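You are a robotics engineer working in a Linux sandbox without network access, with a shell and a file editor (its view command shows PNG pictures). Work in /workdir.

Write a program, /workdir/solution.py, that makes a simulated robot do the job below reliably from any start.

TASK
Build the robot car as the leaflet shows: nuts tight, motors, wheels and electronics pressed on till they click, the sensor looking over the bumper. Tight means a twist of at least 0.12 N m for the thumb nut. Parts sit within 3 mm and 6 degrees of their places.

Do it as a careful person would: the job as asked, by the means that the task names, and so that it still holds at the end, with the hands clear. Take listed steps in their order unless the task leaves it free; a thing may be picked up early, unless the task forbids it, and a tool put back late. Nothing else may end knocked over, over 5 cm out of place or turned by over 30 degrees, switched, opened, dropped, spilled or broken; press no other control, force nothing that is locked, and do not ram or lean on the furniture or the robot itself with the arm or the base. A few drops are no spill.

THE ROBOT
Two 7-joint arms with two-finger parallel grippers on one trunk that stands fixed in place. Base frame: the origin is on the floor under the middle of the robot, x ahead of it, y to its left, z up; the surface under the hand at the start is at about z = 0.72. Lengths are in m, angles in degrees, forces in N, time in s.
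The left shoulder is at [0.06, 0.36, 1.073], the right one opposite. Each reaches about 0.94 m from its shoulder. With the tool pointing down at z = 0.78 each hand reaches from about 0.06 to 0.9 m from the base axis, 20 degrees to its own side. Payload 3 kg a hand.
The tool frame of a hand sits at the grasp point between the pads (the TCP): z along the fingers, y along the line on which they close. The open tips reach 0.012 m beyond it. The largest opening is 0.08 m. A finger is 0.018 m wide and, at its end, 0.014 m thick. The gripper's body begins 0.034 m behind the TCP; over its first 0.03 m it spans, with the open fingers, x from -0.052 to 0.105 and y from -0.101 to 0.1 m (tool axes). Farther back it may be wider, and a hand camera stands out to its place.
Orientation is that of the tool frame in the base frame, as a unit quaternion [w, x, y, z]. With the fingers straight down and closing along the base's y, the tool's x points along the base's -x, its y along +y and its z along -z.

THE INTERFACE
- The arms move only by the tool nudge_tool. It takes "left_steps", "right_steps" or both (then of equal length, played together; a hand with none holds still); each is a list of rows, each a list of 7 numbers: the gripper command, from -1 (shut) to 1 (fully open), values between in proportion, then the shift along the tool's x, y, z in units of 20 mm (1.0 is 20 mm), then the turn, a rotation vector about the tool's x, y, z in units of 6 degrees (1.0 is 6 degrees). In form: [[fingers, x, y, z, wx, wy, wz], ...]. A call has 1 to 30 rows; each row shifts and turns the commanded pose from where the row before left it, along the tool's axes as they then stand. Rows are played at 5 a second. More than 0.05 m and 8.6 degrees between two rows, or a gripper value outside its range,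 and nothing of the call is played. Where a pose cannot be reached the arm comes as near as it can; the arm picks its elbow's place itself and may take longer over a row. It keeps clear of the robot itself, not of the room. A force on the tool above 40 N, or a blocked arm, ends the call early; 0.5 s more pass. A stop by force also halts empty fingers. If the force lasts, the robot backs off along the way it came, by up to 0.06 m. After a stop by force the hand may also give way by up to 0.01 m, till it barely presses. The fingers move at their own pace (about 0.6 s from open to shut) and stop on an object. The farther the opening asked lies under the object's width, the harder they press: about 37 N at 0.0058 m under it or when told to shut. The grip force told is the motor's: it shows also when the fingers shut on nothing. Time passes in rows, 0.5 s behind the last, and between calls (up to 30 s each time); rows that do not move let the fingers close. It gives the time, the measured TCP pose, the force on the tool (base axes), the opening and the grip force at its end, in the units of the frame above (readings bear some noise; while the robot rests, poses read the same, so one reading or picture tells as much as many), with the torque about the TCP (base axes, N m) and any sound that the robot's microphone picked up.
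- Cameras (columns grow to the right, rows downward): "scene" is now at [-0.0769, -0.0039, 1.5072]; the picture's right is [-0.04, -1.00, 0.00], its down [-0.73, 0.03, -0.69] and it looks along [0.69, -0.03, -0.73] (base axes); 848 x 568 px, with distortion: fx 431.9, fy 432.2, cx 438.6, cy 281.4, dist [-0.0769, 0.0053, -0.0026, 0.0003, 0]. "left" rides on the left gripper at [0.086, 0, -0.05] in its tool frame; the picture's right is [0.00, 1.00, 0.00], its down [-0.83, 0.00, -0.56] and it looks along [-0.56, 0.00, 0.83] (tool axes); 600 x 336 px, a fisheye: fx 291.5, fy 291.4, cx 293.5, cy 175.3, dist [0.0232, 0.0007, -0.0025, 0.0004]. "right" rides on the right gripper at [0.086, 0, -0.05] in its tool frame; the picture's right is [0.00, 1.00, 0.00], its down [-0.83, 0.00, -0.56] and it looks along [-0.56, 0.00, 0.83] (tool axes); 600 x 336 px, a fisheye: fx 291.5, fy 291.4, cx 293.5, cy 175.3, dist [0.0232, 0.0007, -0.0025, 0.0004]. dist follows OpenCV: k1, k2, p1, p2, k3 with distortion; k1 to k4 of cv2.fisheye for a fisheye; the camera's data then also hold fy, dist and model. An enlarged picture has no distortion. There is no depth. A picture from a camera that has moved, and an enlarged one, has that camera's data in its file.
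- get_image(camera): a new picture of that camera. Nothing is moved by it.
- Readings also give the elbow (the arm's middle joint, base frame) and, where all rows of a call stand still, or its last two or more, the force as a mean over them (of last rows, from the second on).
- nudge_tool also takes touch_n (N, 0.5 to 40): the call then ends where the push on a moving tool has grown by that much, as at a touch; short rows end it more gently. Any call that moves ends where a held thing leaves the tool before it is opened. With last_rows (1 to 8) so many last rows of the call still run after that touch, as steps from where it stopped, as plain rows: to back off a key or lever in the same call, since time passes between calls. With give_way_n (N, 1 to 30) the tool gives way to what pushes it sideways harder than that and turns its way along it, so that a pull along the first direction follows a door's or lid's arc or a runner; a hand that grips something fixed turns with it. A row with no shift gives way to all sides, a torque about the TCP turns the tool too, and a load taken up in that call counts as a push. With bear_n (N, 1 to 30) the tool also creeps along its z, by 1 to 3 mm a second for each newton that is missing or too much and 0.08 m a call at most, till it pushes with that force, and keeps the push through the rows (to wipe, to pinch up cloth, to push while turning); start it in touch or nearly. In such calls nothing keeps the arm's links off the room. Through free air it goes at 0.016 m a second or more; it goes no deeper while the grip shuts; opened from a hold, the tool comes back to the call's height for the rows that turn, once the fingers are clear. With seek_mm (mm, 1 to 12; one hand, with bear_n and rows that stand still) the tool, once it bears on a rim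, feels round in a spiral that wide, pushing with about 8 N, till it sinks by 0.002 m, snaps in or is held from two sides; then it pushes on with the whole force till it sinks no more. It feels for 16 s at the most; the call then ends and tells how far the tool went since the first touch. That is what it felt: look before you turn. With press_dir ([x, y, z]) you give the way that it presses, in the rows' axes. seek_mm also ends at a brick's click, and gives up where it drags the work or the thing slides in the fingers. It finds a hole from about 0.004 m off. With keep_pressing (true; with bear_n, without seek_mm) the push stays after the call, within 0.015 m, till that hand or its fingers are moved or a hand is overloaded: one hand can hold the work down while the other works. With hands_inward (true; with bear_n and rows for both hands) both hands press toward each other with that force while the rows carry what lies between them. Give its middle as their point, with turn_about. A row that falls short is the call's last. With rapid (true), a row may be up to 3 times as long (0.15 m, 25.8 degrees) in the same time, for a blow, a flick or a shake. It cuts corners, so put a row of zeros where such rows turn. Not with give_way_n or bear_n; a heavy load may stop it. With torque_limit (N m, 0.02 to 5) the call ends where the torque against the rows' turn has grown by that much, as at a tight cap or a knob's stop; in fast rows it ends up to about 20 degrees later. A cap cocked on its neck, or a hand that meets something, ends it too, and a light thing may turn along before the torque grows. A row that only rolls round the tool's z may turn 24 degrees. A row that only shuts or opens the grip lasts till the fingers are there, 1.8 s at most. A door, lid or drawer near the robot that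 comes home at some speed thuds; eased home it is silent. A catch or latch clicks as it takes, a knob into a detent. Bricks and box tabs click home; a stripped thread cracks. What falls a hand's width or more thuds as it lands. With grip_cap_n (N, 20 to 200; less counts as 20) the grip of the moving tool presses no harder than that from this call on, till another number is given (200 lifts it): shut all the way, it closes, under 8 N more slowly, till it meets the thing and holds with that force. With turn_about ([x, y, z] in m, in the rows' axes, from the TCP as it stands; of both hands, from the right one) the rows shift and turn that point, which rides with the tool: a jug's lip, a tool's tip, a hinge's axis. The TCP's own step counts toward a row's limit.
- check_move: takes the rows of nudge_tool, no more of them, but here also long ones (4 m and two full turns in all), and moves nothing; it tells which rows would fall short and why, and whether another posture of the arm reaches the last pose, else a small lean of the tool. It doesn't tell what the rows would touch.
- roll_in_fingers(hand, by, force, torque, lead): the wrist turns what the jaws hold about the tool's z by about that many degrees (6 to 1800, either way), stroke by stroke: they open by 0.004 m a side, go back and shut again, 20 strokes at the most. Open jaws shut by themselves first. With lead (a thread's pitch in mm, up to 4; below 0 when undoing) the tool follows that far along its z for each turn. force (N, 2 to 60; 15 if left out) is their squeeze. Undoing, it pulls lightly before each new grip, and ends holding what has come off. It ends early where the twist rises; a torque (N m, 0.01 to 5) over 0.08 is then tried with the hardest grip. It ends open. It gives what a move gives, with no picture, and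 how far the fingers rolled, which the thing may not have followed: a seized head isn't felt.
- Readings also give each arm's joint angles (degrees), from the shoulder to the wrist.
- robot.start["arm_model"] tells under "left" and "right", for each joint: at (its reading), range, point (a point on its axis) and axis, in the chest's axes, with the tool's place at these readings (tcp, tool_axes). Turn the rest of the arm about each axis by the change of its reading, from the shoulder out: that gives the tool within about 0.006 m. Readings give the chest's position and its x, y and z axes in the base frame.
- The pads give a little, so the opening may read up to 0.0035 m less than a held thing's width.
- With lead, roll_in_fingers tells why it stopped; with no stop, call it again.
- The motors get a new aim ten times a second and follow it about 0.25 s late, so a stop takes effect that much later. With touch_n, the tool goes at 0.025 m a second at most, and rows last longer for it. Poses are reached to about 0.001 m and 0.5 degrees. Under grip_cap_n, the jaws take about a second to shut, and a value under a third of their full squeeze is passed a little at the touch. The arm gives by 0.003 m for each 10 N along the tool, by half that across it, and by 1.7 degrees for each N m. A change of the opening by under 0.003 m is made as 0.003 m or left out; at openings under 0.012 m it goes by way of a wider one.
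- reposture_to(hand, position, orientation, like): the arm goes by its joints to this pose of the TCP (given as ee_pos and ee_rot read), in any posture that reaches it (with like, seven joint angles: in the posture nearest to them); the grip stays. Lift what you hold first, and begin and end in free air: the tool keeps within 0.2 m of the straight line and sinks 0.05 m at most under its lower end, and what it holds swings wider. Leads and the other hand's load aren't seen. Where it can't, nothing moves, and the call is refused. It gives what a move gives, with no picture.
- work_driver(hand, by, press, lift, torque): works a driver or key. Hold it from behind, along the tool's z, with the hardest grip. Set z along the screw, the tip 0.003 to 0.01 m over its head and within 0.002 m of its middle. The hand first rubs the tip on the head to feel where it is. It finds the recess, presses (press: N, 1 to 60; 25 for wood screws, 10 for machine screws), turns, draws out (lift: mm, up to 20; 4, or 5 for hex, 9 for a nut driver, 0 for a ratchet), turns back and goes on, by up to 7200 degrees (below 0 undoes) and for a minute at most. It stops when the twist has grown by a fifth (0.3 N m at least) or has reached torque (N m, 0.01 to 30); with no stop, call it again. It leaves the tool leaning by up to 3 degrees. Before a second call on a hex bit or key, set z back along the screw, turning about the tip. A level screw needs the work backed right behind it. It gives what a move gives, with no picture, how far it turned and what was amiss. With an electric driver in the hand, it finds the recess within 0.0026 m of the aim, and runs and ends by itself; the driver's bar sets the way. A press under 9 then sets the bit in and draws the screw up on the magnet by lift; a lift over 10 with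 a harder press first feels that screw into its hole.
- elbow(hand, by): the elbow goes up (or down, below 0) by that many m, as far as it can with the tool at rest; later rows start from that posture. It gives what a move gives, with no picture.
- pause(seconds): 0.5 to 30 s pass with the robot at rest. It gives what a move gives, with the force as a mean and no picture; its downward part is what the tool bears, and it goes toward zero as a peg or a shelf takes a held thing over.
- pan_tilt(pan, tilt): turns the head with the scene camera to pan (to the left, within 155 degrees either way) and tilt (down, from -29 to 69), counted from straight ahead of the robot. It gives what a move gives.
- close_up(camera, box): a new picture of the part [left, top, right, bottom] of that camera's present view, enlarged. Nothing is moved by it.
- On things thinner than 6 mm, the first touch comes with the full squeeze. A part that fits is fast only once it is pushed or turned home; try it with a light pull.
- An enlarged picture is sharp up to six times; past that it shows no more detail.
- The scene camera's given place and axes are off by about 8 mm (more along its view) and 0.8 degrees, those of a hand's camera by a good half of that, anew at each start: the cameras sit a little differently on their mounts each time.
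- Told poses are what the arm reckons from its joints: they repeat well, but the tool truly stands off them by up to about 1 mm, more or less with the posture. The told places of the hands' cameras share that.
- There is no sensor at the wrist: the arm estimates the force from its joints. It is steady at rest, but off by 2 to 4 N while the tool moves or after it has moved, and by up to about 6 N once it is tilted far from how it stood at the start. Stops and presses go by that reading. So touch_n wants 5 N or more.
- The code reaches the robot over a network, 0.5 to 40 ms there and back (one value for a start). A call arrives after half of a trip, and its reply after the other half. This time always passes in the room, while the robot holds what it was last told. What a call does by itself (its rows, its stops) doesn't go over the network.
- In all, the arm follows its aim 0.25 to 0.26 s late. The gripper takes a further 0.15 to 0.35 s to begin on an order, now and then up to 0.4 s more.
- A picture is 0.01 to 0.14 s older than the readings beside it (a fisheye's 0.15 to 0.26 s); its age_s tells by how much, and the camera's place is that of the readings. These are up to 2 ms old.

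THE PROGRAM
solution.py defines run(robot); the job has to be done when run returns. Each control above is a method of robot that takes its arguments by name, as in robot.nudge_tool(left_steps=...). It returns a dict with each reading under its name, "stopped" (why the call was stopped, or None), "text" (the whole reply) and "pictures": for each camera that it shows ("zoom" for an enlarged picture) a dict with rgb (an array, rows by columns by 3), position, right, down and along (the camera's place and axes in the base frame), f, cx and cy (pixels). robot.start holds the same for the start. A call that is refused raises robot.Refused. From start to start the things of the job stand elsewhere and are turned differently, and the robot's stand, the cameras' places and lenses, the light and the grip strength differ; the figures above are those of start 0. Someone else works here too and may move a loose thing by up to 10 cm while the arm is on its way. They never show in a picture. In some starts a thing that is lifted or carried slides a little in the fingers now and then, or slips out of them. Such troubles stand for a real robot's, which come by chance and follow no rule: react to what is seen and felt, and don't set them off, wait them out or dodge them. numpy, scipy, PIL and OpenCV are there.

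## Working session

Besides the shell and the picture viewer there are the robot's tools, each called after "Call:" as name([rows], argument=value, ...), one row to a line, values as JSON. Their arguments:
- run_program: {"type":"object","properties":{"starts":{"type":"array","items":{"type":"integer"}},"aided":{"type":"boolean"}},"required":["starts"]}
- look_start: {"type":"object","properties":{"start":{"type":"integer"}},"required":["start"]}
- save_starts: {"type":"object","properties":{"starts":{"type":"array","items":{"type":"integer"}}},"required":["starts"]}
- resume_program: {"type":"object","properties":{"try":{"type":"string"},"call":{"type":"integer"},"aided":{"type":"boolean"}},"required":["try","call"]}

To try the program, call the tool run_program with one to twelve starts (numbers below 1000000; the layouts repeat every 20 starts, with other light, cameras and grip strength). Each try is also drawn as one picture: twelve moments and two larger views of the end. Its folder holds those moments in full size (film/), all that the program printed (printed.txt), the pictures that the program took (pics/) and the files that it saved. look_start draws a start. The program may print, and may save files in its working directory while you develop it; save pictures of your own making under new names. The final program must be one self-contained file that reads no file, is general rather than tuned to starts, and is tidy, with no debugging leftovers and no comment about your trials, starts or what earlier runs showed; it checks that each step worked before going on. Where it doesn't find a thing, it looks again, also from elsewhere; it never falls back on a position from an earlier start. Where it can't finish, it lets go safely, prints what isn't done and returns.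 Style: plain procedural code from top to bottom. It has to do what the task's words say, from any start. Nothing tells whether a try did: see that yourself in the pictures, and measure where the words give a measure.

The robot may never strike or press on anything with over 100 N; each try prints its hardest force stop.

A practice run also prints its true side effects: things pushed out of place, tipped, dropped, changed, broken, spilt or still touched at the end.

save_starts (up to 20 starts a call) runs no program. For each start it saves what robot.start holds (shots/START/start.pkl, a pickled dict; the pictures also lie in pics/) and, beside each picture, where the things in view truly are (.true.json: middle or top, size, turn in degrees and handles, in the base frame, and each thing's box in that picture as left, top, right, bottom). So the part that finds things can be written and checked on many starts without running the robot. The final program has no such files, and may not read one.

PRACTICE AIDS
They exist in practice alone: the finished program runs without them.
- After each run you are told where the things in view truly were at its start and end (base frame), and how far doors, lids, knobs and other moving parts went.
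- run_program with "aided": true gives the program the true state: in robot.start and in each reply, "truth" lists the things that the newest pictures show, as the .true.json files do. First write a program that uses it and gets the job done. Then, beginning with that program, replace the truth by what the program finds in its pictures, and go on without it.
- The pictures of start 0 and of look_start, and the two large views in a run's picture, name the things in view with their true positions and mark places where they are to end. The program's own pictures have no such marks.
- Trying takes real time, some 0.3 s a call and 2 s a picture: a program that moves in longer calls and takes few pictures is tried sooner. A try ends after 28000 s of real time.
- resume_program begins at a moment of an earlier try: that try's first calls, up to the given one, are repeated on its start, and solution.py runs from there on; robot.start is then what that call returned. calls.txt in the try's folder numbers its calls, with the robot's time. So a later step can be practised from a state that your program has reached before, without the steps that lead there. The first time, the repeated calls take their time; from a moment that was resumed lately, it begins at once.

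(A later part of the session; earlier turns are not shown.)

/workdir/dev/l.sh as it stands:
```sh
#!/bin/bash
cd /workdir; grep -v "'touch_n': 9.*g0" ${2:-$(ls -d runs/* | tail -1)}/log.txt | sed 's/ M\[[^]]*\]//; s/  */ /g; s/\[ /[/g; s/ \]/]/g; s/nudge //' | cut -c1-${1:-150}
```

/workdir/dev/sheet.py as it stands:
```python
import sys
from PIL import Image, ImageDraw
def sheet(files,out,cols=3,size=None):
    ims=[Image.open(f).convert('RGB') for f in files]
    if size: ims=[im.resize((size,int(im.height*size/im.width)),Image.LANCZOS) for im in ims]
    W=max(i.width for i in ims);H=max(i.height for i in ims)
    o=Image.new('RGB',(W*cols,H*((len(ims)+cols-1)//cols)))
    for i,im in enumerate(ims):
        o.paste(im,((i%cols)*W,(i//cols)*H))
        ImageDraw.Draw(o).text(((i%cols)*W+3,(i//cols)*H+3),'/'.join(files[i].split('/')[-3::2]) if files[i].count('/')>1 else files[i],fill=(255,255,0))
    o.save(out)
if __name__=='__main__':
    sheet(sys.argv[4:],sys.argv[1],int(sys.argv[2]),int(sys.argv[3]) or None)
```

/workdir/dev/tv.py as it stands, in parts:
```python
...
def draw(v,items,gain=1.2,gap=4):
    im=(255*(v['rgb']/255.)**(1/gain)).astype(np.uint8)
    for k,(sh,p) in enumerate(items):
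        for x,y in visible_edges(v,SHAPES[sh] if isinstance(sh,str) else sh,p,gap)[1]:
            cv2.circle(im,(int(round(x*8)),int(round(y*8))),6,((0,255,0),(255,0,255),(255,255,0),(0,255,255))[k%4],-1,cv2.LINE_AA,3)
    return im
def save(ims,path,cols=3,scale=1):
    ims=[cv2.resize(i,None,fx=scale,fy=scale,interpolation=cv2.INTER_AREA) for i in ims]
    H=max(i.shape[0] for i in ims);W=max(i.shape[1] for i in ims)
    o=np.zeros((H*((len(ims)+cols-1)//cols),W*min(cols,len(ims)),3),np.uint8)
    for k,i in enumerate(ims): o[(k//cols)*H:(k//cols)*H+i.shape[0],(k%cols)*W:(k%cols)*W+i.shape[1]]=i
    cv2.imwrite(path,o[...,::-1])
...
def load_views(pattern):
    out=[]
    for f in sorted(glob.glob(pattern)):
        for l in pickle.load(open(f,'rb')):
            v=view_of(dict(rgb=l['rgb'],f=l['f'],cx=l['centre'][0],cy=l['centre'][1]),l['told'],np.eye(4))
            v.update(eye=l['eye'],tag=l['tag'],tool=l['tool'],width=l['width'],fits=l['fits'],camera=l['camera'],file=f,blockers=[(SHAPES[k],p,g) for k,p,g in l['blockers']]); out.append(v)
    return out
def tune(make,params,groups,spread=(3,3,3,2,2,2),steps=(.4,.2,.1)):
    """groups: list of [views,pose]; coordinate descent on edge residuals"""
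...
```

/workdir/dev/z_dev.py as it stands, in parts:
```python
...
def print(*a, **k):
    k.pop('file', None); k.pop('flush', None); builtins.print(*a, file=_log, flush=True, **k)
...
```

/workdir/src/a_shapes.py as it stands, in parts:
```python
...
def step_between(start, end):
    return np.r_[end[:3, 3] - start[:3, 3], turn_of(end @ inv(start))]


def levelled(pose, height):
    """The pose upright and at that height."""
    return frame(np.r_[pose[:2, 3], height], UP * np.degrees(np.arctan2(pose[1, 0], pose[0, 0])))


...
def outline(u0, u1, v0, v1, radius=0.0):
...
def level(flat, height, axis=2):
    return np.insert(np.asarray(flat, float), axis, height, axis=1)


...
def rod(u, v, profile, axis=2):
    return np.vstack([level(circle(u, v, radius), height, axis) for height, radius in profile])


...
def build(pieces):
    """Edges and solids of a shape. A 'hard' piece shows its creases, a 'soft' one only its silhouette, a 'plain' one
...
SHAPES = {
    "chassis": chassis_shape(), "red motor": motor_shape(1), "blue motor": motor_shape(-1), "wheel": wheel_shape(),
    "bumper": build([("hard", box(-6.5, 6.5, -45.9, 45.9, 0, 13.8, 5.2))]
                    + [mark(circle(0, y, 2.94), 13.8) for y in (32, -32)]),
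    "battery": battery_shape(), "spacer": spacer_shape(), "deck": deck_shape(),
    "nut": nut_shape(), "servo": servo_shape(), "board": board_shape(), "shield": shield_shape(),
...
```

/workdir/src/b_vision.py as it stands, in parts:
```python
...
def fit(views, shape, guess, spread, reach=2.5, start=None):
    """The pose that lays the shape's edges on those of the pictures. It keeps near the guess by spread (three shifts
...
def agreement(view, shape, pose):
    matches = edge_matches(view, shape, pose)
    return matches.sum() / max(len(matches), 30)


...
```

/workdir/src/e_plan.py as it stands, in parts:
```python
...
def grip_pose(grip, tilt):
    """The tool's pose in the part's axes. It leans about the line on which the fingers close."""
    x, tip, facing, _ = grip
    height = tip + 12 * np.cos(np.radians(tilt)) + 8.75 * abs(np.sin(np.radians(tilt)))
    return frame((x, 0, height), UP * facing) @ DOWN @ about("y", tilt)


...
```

View /tmp/a.png

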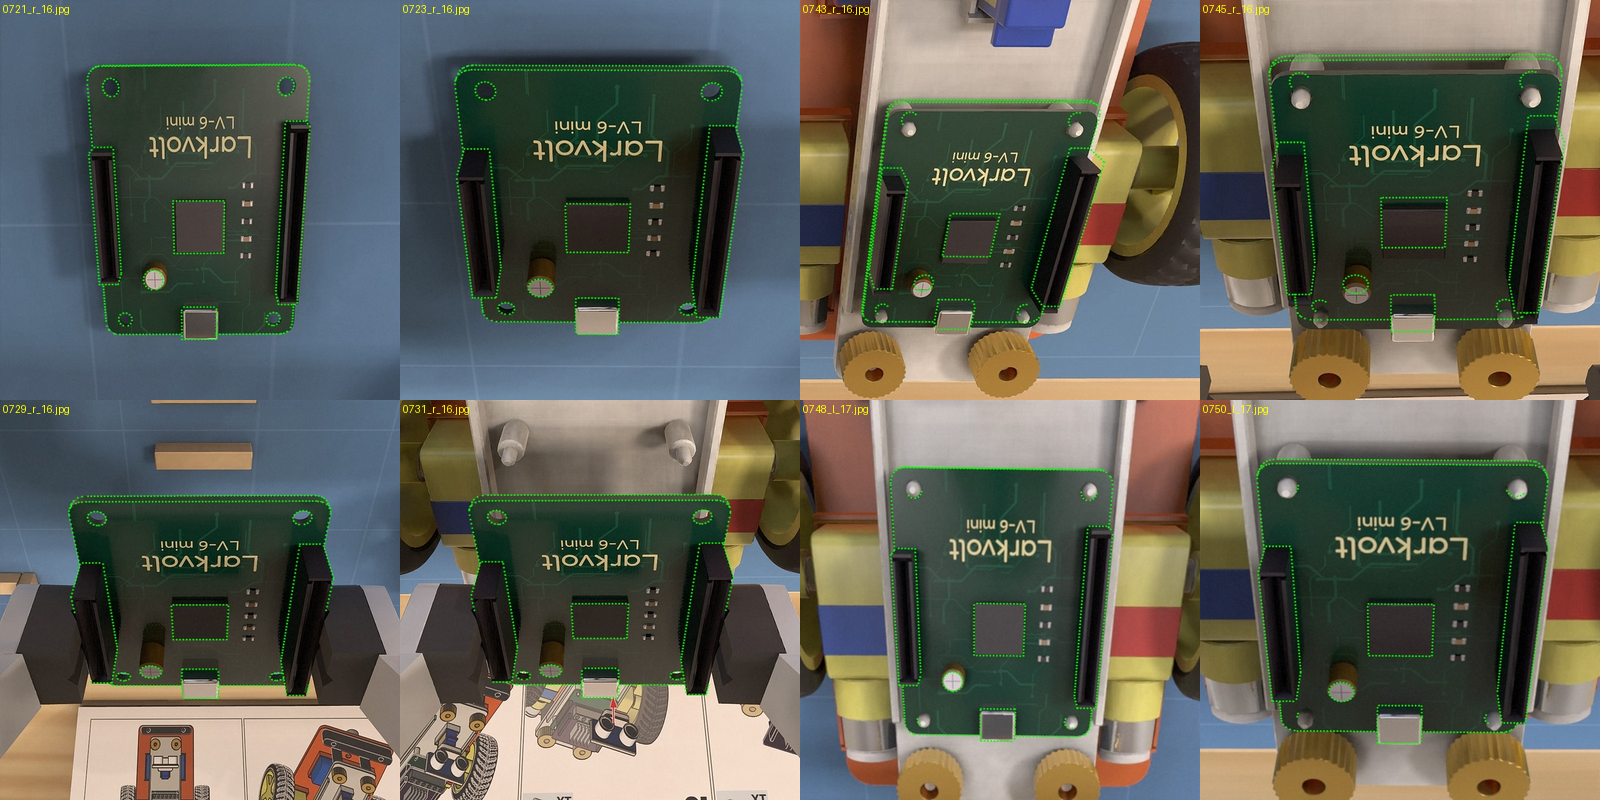

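```bash
cd /workdir; for s in 64 67 69 70; do dev/l.sh 150 runs/027_start$s | sed -n '/state 15/,/state 16/p'; done; cd runs/027_start67/ov; ls *_15.jpg; python /workdir/dev/sheet.py /tmp/a.png 3 520 $(ls *_15.jpg | tail -n +3); cat /workdir/dev/refit.py
```

```text
== state 15 at call 658 t=1379.3
 measure deck [0.75 0.51 1.99 0.08 -0.05 -0.28] [0.61, 0.58]
 measure servo [0.26 0.11 2.2 -0.1 0.08 -0.55] [0.62, 0.5]
 held servo [0.19 0.09 -0.13 -0.38 1.83 0.05] [0.53] w11.4 loose [0.14 0.03 0.45] 0.53 vs 0.53
 took servo left grip [0. 21. 0. -0. 0.] stretch 326
 held servo [0.4 0.05 -0.06 -0.13 0.43 0.03] [0.43] w11.4 loose [0.17 -0.09 0.05] 0.42 vs 0.43
 #678 {'touch_n': 8} [0.42 -0.52 7.13 0.19 -0.03 0.14] F[-0.3 0.6 1.3] w11.4 g35.9 stopped in row 5: touch
 #679 {'bear_n': 5} [0.57 -0.72 7.04 0.19 -0.14 0.14] F[-1. 1.4 4.6] w11.4 g36.0 
 #680 {'bear_n': 8, 'seek_mm': 4} [-2.26 -0.26 2.33 0.65 0.2 0.04] F[-0.5 2.5 7.4] w11.4 g36.2 the left tool went since the first touch: [-0.0026, 0.0
 #681 {'bear_n': 16} [-1.82 -0.76 1.93 0.65 0.09 0.04] F[-2.1 5.6 14.9] w11.4 g35.8 
 #682 {'bear_n': 20} [-1.9 -0.86 0.83 0.65 0.32 0.04] F[-4.3 7.2 19.4] w11.4 g36.4 heard: snap
 #683 {'bear_n': 5} [-1.94 -0.76 0.83 0.65 0.43 0.04] F[-0.8 2.7 6.1] w11.4 g36.1 
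 measure servo [-0.7 0.31 3.05 0.02 0.12 -0.22] [0.55, 0.46]
== state 16 at call 689 t=1435.2
== state 15 at call 686 t=1463.5
 measure deck [-0.07 0.18 0. -0.03 0.02 -0.56] [0.62, 0.58]
 measure servo [-1.28 0.49 0.26 0.17 0.05 -2.3] [0.53, 0.45]
 held servo [0.32 0.3 -0.05 0.03 1.79 -0.04] [0.54] w11.5 loose [0.29 -0.1 0.37] 0.54 vs 0.54
 took servo left grip [0. 21. 0. -0. 0.] stretch 454
 held servo [0.19 0.03 -0. -0.04 0.32 0.06] [0.44] w11.5 loose [-0.25 0.3 0.22] 0.45 vs 0.44
 #705 {'touch_n': 8} [-0.47 0.27 1.98 -0.06 -0.03 -0.03] F[0.3 1.8 1.4] w11.5 g32.0 stopped in row 7: touch
 #706 {'bear_n': 5} [-0.37 0.17 1.78 -0.06 -0.03 -0.03] F[-0.7 2.2 4.7] w11.5 g32.4 
 #707 {'bear_n': 16} [0.11 -0.53 1.38 -0.06 -0.26 -0.03] F[-4.3 4.8 14.5] w11.5 g32.1 heard: snap
 #708 {'bear_n': 5} [-0.01 -0.43 0.88 -0.06 0.09 -0.03] F[-0.6 1.4 5.3] w11.5 g31.7 
 measure servo [-0.1 0.03 1.23 -0. 0.34 -0.34] [0.54, 0.43]
== state 16 at call 714 t=1508.2
== state 15 at call 699 t=1454.5
 measure deck [-1.23 1.41 0.39 -0.02 0.19 -0.4] [0.65, 0.6]
 measure servo [-1.1 0.54 0.35 -0.12 0.17 -1.44] [0.63, 0.52]
 held servo [-0.04 0.44 -0.22 0.12 1.83 0.08] [0.54] w11.5 loose [0.62 -0.36 0.65] 0.56 vs 0.54
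 took servo left grip [0. 21. 0. -0. 0.] stretch 532
 held servo [0.45 0.1 -0.08 -0.04 0.66 0.04] [0.4] w11.5 loose [-0.04 0.31 0.58] 0.40 vs 0.40
 #721 {'touch_n': 8} [-0.05 -0.35 1.65 -0.05 -0.18 -0.05] F[-3. 1.1 5.8] w11.5 g32.9 
 #722 {'bear_n': 5} [0.05 -0.65 1.65 -0.05 -0.18 -0.05] F[-2.6 0.8 4.8] w11.5 g32.6 
 #723 {'bear_n': 16} [0.2 -0.79 1.35 -0.16 -0.3 -0.05] F[-6.5 2.6 14.5] w11.5 g33.3 
 #724 {'bear_n': 20} [-0.19 -0.49 0.35 -0.16 -0.07 0.06] F[-8.2 5. 19.3] w11.5 g32.8 heard: snap
 #725 {'bear_n': 5} [-0.23 -0.49 0.34 -0.16 0.05 0.06] F[-1.9 0.5 6.5] w11.5 g33.3 
 measure servo [-1.73 1.31 0.67 0.04 0.45 -0.41] [0.44, 0.47]
== state 16 at call 731 t=1511.3
== state 15 at call 636 t=1351.1
 measure deck [-0.12 0.39 0.91 0.07 0.05 -0.47] [0.61, 0.56]
 measure servo [-0.31 0.28 1.18 -0.18 0.18 -0.75] [0.6, 0.48]
 held servo [-0.16 0.33 -0.18 0.14 1.45 -0.09] [0.51] w11.6 loose [0.43 -0.17 0.9] 0.54 vs 0.51
 took servo right grip [0. 21. 0. -0. 0.] stretch 569
 held servo [0.32 -0.03 -0.19 -0.07 0.94 -0.] [0.42] w11.6 loose [0.19 -0.03 0.26] 0.41 vs 0.42
 #655 {'touch_n': 8} [-0.69 0.32 6.12 0.21 0.23 -0.03] F[0.3 -1.8 -0.7] w11.6 g30.1 stopped in row 5: touch
 #656 {'bear_n': 5} [-0.59 0.42 5.92 0.21 0.23 -0.03] F[-4.6 -2.7 4.8] w11.6 g31.1 
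 #657 {'bear_n': 8, 'seek_mm': 4} [-0.63 -0.96 2.24 1.12 -0.23 0.56] F[-0.8 -2. 6.] w11.6 g31.0 the right tool went since the first touch: [-0.0006, -
 #658 {'bear_n': 16} [-1.11 -0.7 0.63 1. 0. 0.56] F[-2.6 -2.3 14.5] w11.6 g31.5 heard: snap
 #659 {'bear_n': 5} [-1.11 -0.7 0.73 1. 0. 0.56] F[1. -1. 5.6] w11.6 g30.6 
 measure servo [-1.11 -0.11 1.5 -0.05 0.23 -0.1] [0.53, 0.43]
== state 16 at call 665 t=1402.4
0688_l_15.jpg
0690_l_15.jpg
0692_l_15.jpg
0694_l_15.jpg
0700_l_15.jpg
0702_l_15.jpg
0712_l_15.jpg
0714_l_15.jpg
from fitparts import *
def ref(n,p,upd,fixed=(),views=(0,1,3,5),sched=(8,8,6,6,5,5,4,4,3,3,2,2),names=None,rounds=2):
    f,D,nm,p0,fx,fm=P[n]; D={**D,**upd}; vs=[v for v in get(*(names or nm)) if not(n=='motor' and v['view']==(-90,-22,0))]
    print('==',n); M=T(p or p0)
    for r in range(rounds): D,M,dl=bundle(f,D,vs,M,[k for k in D if k not in list(fx)+list(fixed)],sched,fitM=set(fm)|{2},sig=(0.25,0.05),verbose=r==rounds-1)
    return [draw(v,[v['s']['u']],gain=1.3)[40:560,40:560] for v in [vs[i] for i in views]]
if __name__=='__main__':
    ims=ref('sensor',(445,172,740),dict(L=23,y0=1.1,y1=5,z0=8,z1=31.5,pL=22,py=-.5,pz0=10,pz1=31,ez=20.5,ey=-12.4,bh=8))
    ims+=ref('shield',(402,-230,740),dict(L=26,z0=8.4,z1=10,h=15.6,t0=-25,t1=-17,sx=-21,th=19,k0=-5,k1=13,kh=19))
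    ims+=ref('deck',(445,-328,740),dict(k0=0,k1=52,kh=12,ph=10,rh=9,rL=55,p0=-49,p1=-22,nh=17.3),names=['deckF','deckR'],views=(2,3,8,13))
    save(ims,'/tmp/a.png',4)
    ims=ref('chassis',None,dict(sh=38,st=28,mh=5.5,bh=5.5,mx0=14.5,mx1=81,bx1=-10.7,by=36.7),names=['chF','chR'],views=(1,4,5,12))
    ims+=ref('servo',(448.5,225,740),dict(l0=4,l1=13,h=22.5,sh=31.4))
    for n in('motor','wheel','battery','bumper','spacer','nut','board'):
        r=ref(n,None,{}); ims+=r[1:3] if n in('motor','wheel') else r[1:2] if n!='board' else []
    save(ims,'/tmp/b.png',4)
```

View /tmp/a.png

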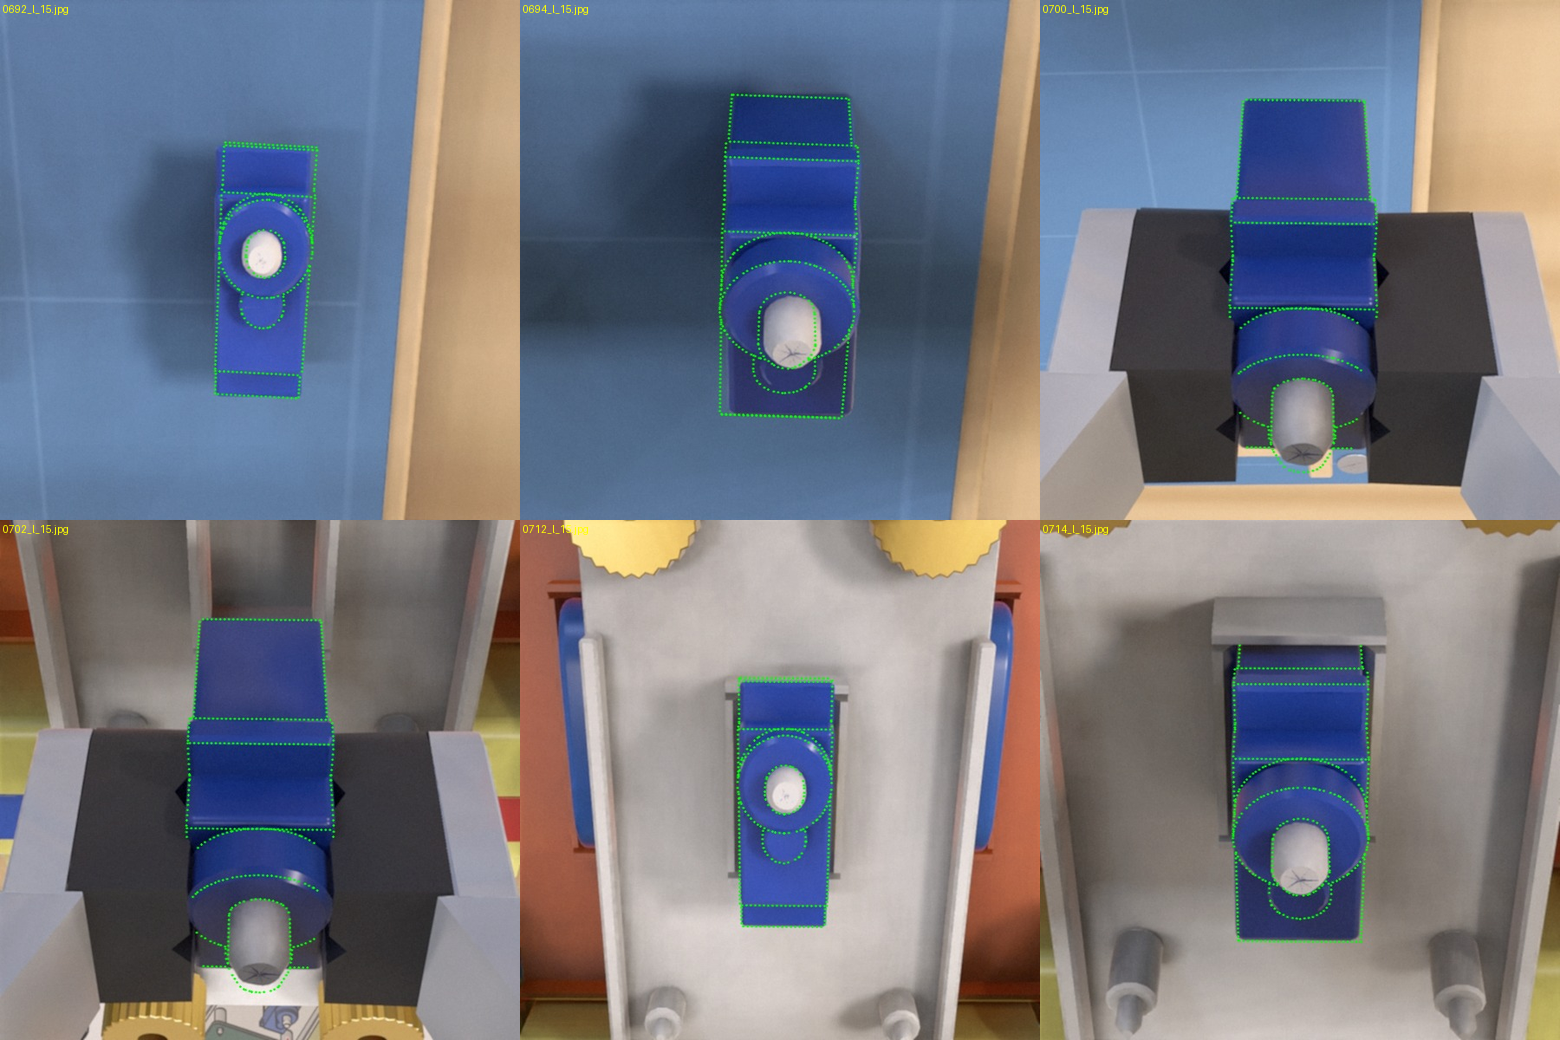

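```bash
cd /workdir; cat > /tmp/sv.py <<'E'
exec(open('/workdir/dev/tv.py').read())
def rbox(x0,x1,y0,y1,z0,z1,r):
    r=max(r,.05)
    return np.vstack([level(outline(x0+k*r,x1-k*r,y0+k*r,y1-k*r,r*(1-k)+.01)[[0,2,3,5,6,8,9,11,12,14,15,17,18,20,21,23]],z) for z,k in ((z0,1),(z0+.3*r,.3),(z0+r,0),(z1-r,0),(z1-.3*r,.3),(z1,1))])
def make(L,W,H,r,tL,t0,t1,tr,cx,cr,ch,bx,br,sr,s1,s2,s3):
    return build([("soft",rbox(-L,L,-W,W,0,H,r)),("soft",rbox(-tL,tL,-W,W,t0,t1,tr)),("hard",rod(cx,0,[(H,cr),(ch,cr)])),("soft",rod(bx,0,[(H,br),(ch,br)])),("soft",rod(cx,0,[(ch,sr),(s1,sr),(s2,s3)]))])
groups=[]
for s in (64,67,69,70):
    vs=[v for v in load_views(f'/workdir/runs/027_start{s}/ov/views_15_*.pkl') if 'servo' in v['fits']]
    print([v['tag'] for v in vs])
    for g in (vs[:2],vs[4:6]): p=g[-1]['fits']['servo']; groups.append([g,fit(g,SHAPES['servo'],levelled(p,p[2,3]),(3,3,3,.1,.1,3),2)])
    p=vs[2]['fits']['servo']; N=inv(grip_pose((0,9,0,11.8),0)); print(step_between(N,p)); groups.append([vs[2:4],N])
pickle.dump([g[1] for g in groups],open('/tmp/sv.pkl','wb'))
P=dict(L=11.5,W=6,H=22.3,r=.8,tL=16.1,t0=15,t1=17.5,tr=.5,cx=-5.5,cr=5.9,ch=26,bx=1.45,br=2.8,sr=2.43,s1=30,s2=31.2,s3=1.63)
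P=tune(make,P,groups,spread=(2,2,1,.15,.15,1),steps=(.3,.15,.08))
sh=make(**P)
for g in groups:
    p=fit(g[0],sh,g[1],(3,3,3,3,3,3),1); print(step_between(g[1],p),[round(agreement(v,sh,p),2) for v in g[0]], step_between(N,g[1]) if norm(g[1][:3,3])<100 else '')
save([draw(v,[(sh,g[1])],gap=6) for g in groups[3:6] for v in g[0]],'/tmp/a.png',3,.85)
E
time python /tmp/sv.py
```

```text
['0665_l', '0667_l', '0672_l', '0674_l', '0687_l', '0689_l']
[-0.29  0.09 -0.01 -0.38  1.67  0.06]
['0692_l', '0694_l', '0700_l', '0702_l', '0712_l', '0714_l']
[ 0.39  0.3  -0.59  0.03  1.62 -0.04]
['0706_l', '0708_l', '0717_l', '0719_l', '0729_l', '0731_l']
[0.06 0.44 0.01 0.12 1.99 0.08]
['0642_r', '0644_r', '0651_r', '0653_r', '0663_r', '0665_r']
[-0.2   0.33 -1.16  0.14  1.29 -0.09]
-0.579
-0.612 {'L': 11.5, 'W': 6, 'H': 22.3, 'r': 0.8, 'tL': 15.8, 't0': 15.3, 't1': 18.1, 'tr': 0.5, 'cx': -5.5, 'cr': 5.9, 'ch': 26, 'bx': 1.15, 'br': 2.8, 'sr': 2.43, 's1': 30, 's2': 31.2, 's3': 1.33}
-0.612 {'L': 11.5, 'W': 6, 'H': 22.3, 'r': 0.8, 'tL': 15.8, 't0': 15.3, 't1': 18.1, 'tr': 0.5, 'cx': -5.5, 'cr': 5.9, 'ch': 26, 'bx': 1.15, 'br': 2.8, 'sr': 2.43, 's1': 30, 's2': 31.2, 's3': 1.48}
-0.638 {'L': 11.58, 'W': 6, 'H': 22.3, 'r': 0.88, 'tL': 15.8, 't0': 15.46, 't1': 18.1, 'tr': 0.5, 'cx': -5.5, 'cr': 5.9, 'ch': 26, 'bx': 1.15, 'br': 2.72, 'sr': 2.35, 's1': 30.08, 's2': 31.2, 's3': 1.48}
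[-0.03 -0.01  0.   -0.03  0.08 -0.  ] [np.float32(0.63), np.float32(0.54)] 
[-0.01  0.03 -0.    0.08  0.04  0.  ] [np.float32(0.57), np.float32(0.49)] 
[-0.01  0.09  0.01 -0.2   0.02 -0.21] [np.float32(0.51), np.float32(0.4)] [-0.06  0.03 -0.16 -0.43  0.23  0.56]
[-0.07 -0.17  0.04 -0.42  0.12 -0.2 ] [np.float32(0.43), np.float32(0.5)] 
[-0.05 -0.06  0.01 -0.15  0.12 -0.02] [np.float32(0.56), np.float32(0.49)] 
[ 0.    0.02 -0.   -0.03  0.01 -0.05] [np.float32(0.52), np.float32(0.42)] [ 0.67  0.34 -0.8  -0.05  0.2  -0.08]
[-0.04 -0.03  0.01 -0.09  0.1  -0.01] [np.float32(0.65), np.float32(0.56)] 
[-0.04 -0.    0.01 -0.01  0.1  -0.01] [np.float32(0.5), np.float32(0.51)] 
[ 0.15 -0.01  0.03  0.03  0.39  0.03] [np.float32(0.53), np.float32(0.38)] [ 0.32  0.47 -0.28  0.11  0.5   0.2 ]
[-0.1  -0.04  0.05 -0.1   0.22  0.01] [np.float32(0.63), np.float32(0.5)] 
[-0.04  0.01  0.03  0.01  0.07 -0.02] [np.float32(0.56), np.float32(0.46)] 
[ 0.12 -0.06  0.03  0.09  0.38  0.18] [np.float32(0.5), np.float32(0.39)] [ 0.    0.37 -1.41 -0.05  0.21 -0.2 ]
real	4m17.129s
user	4m15.245s
sys	0m0.384s
```

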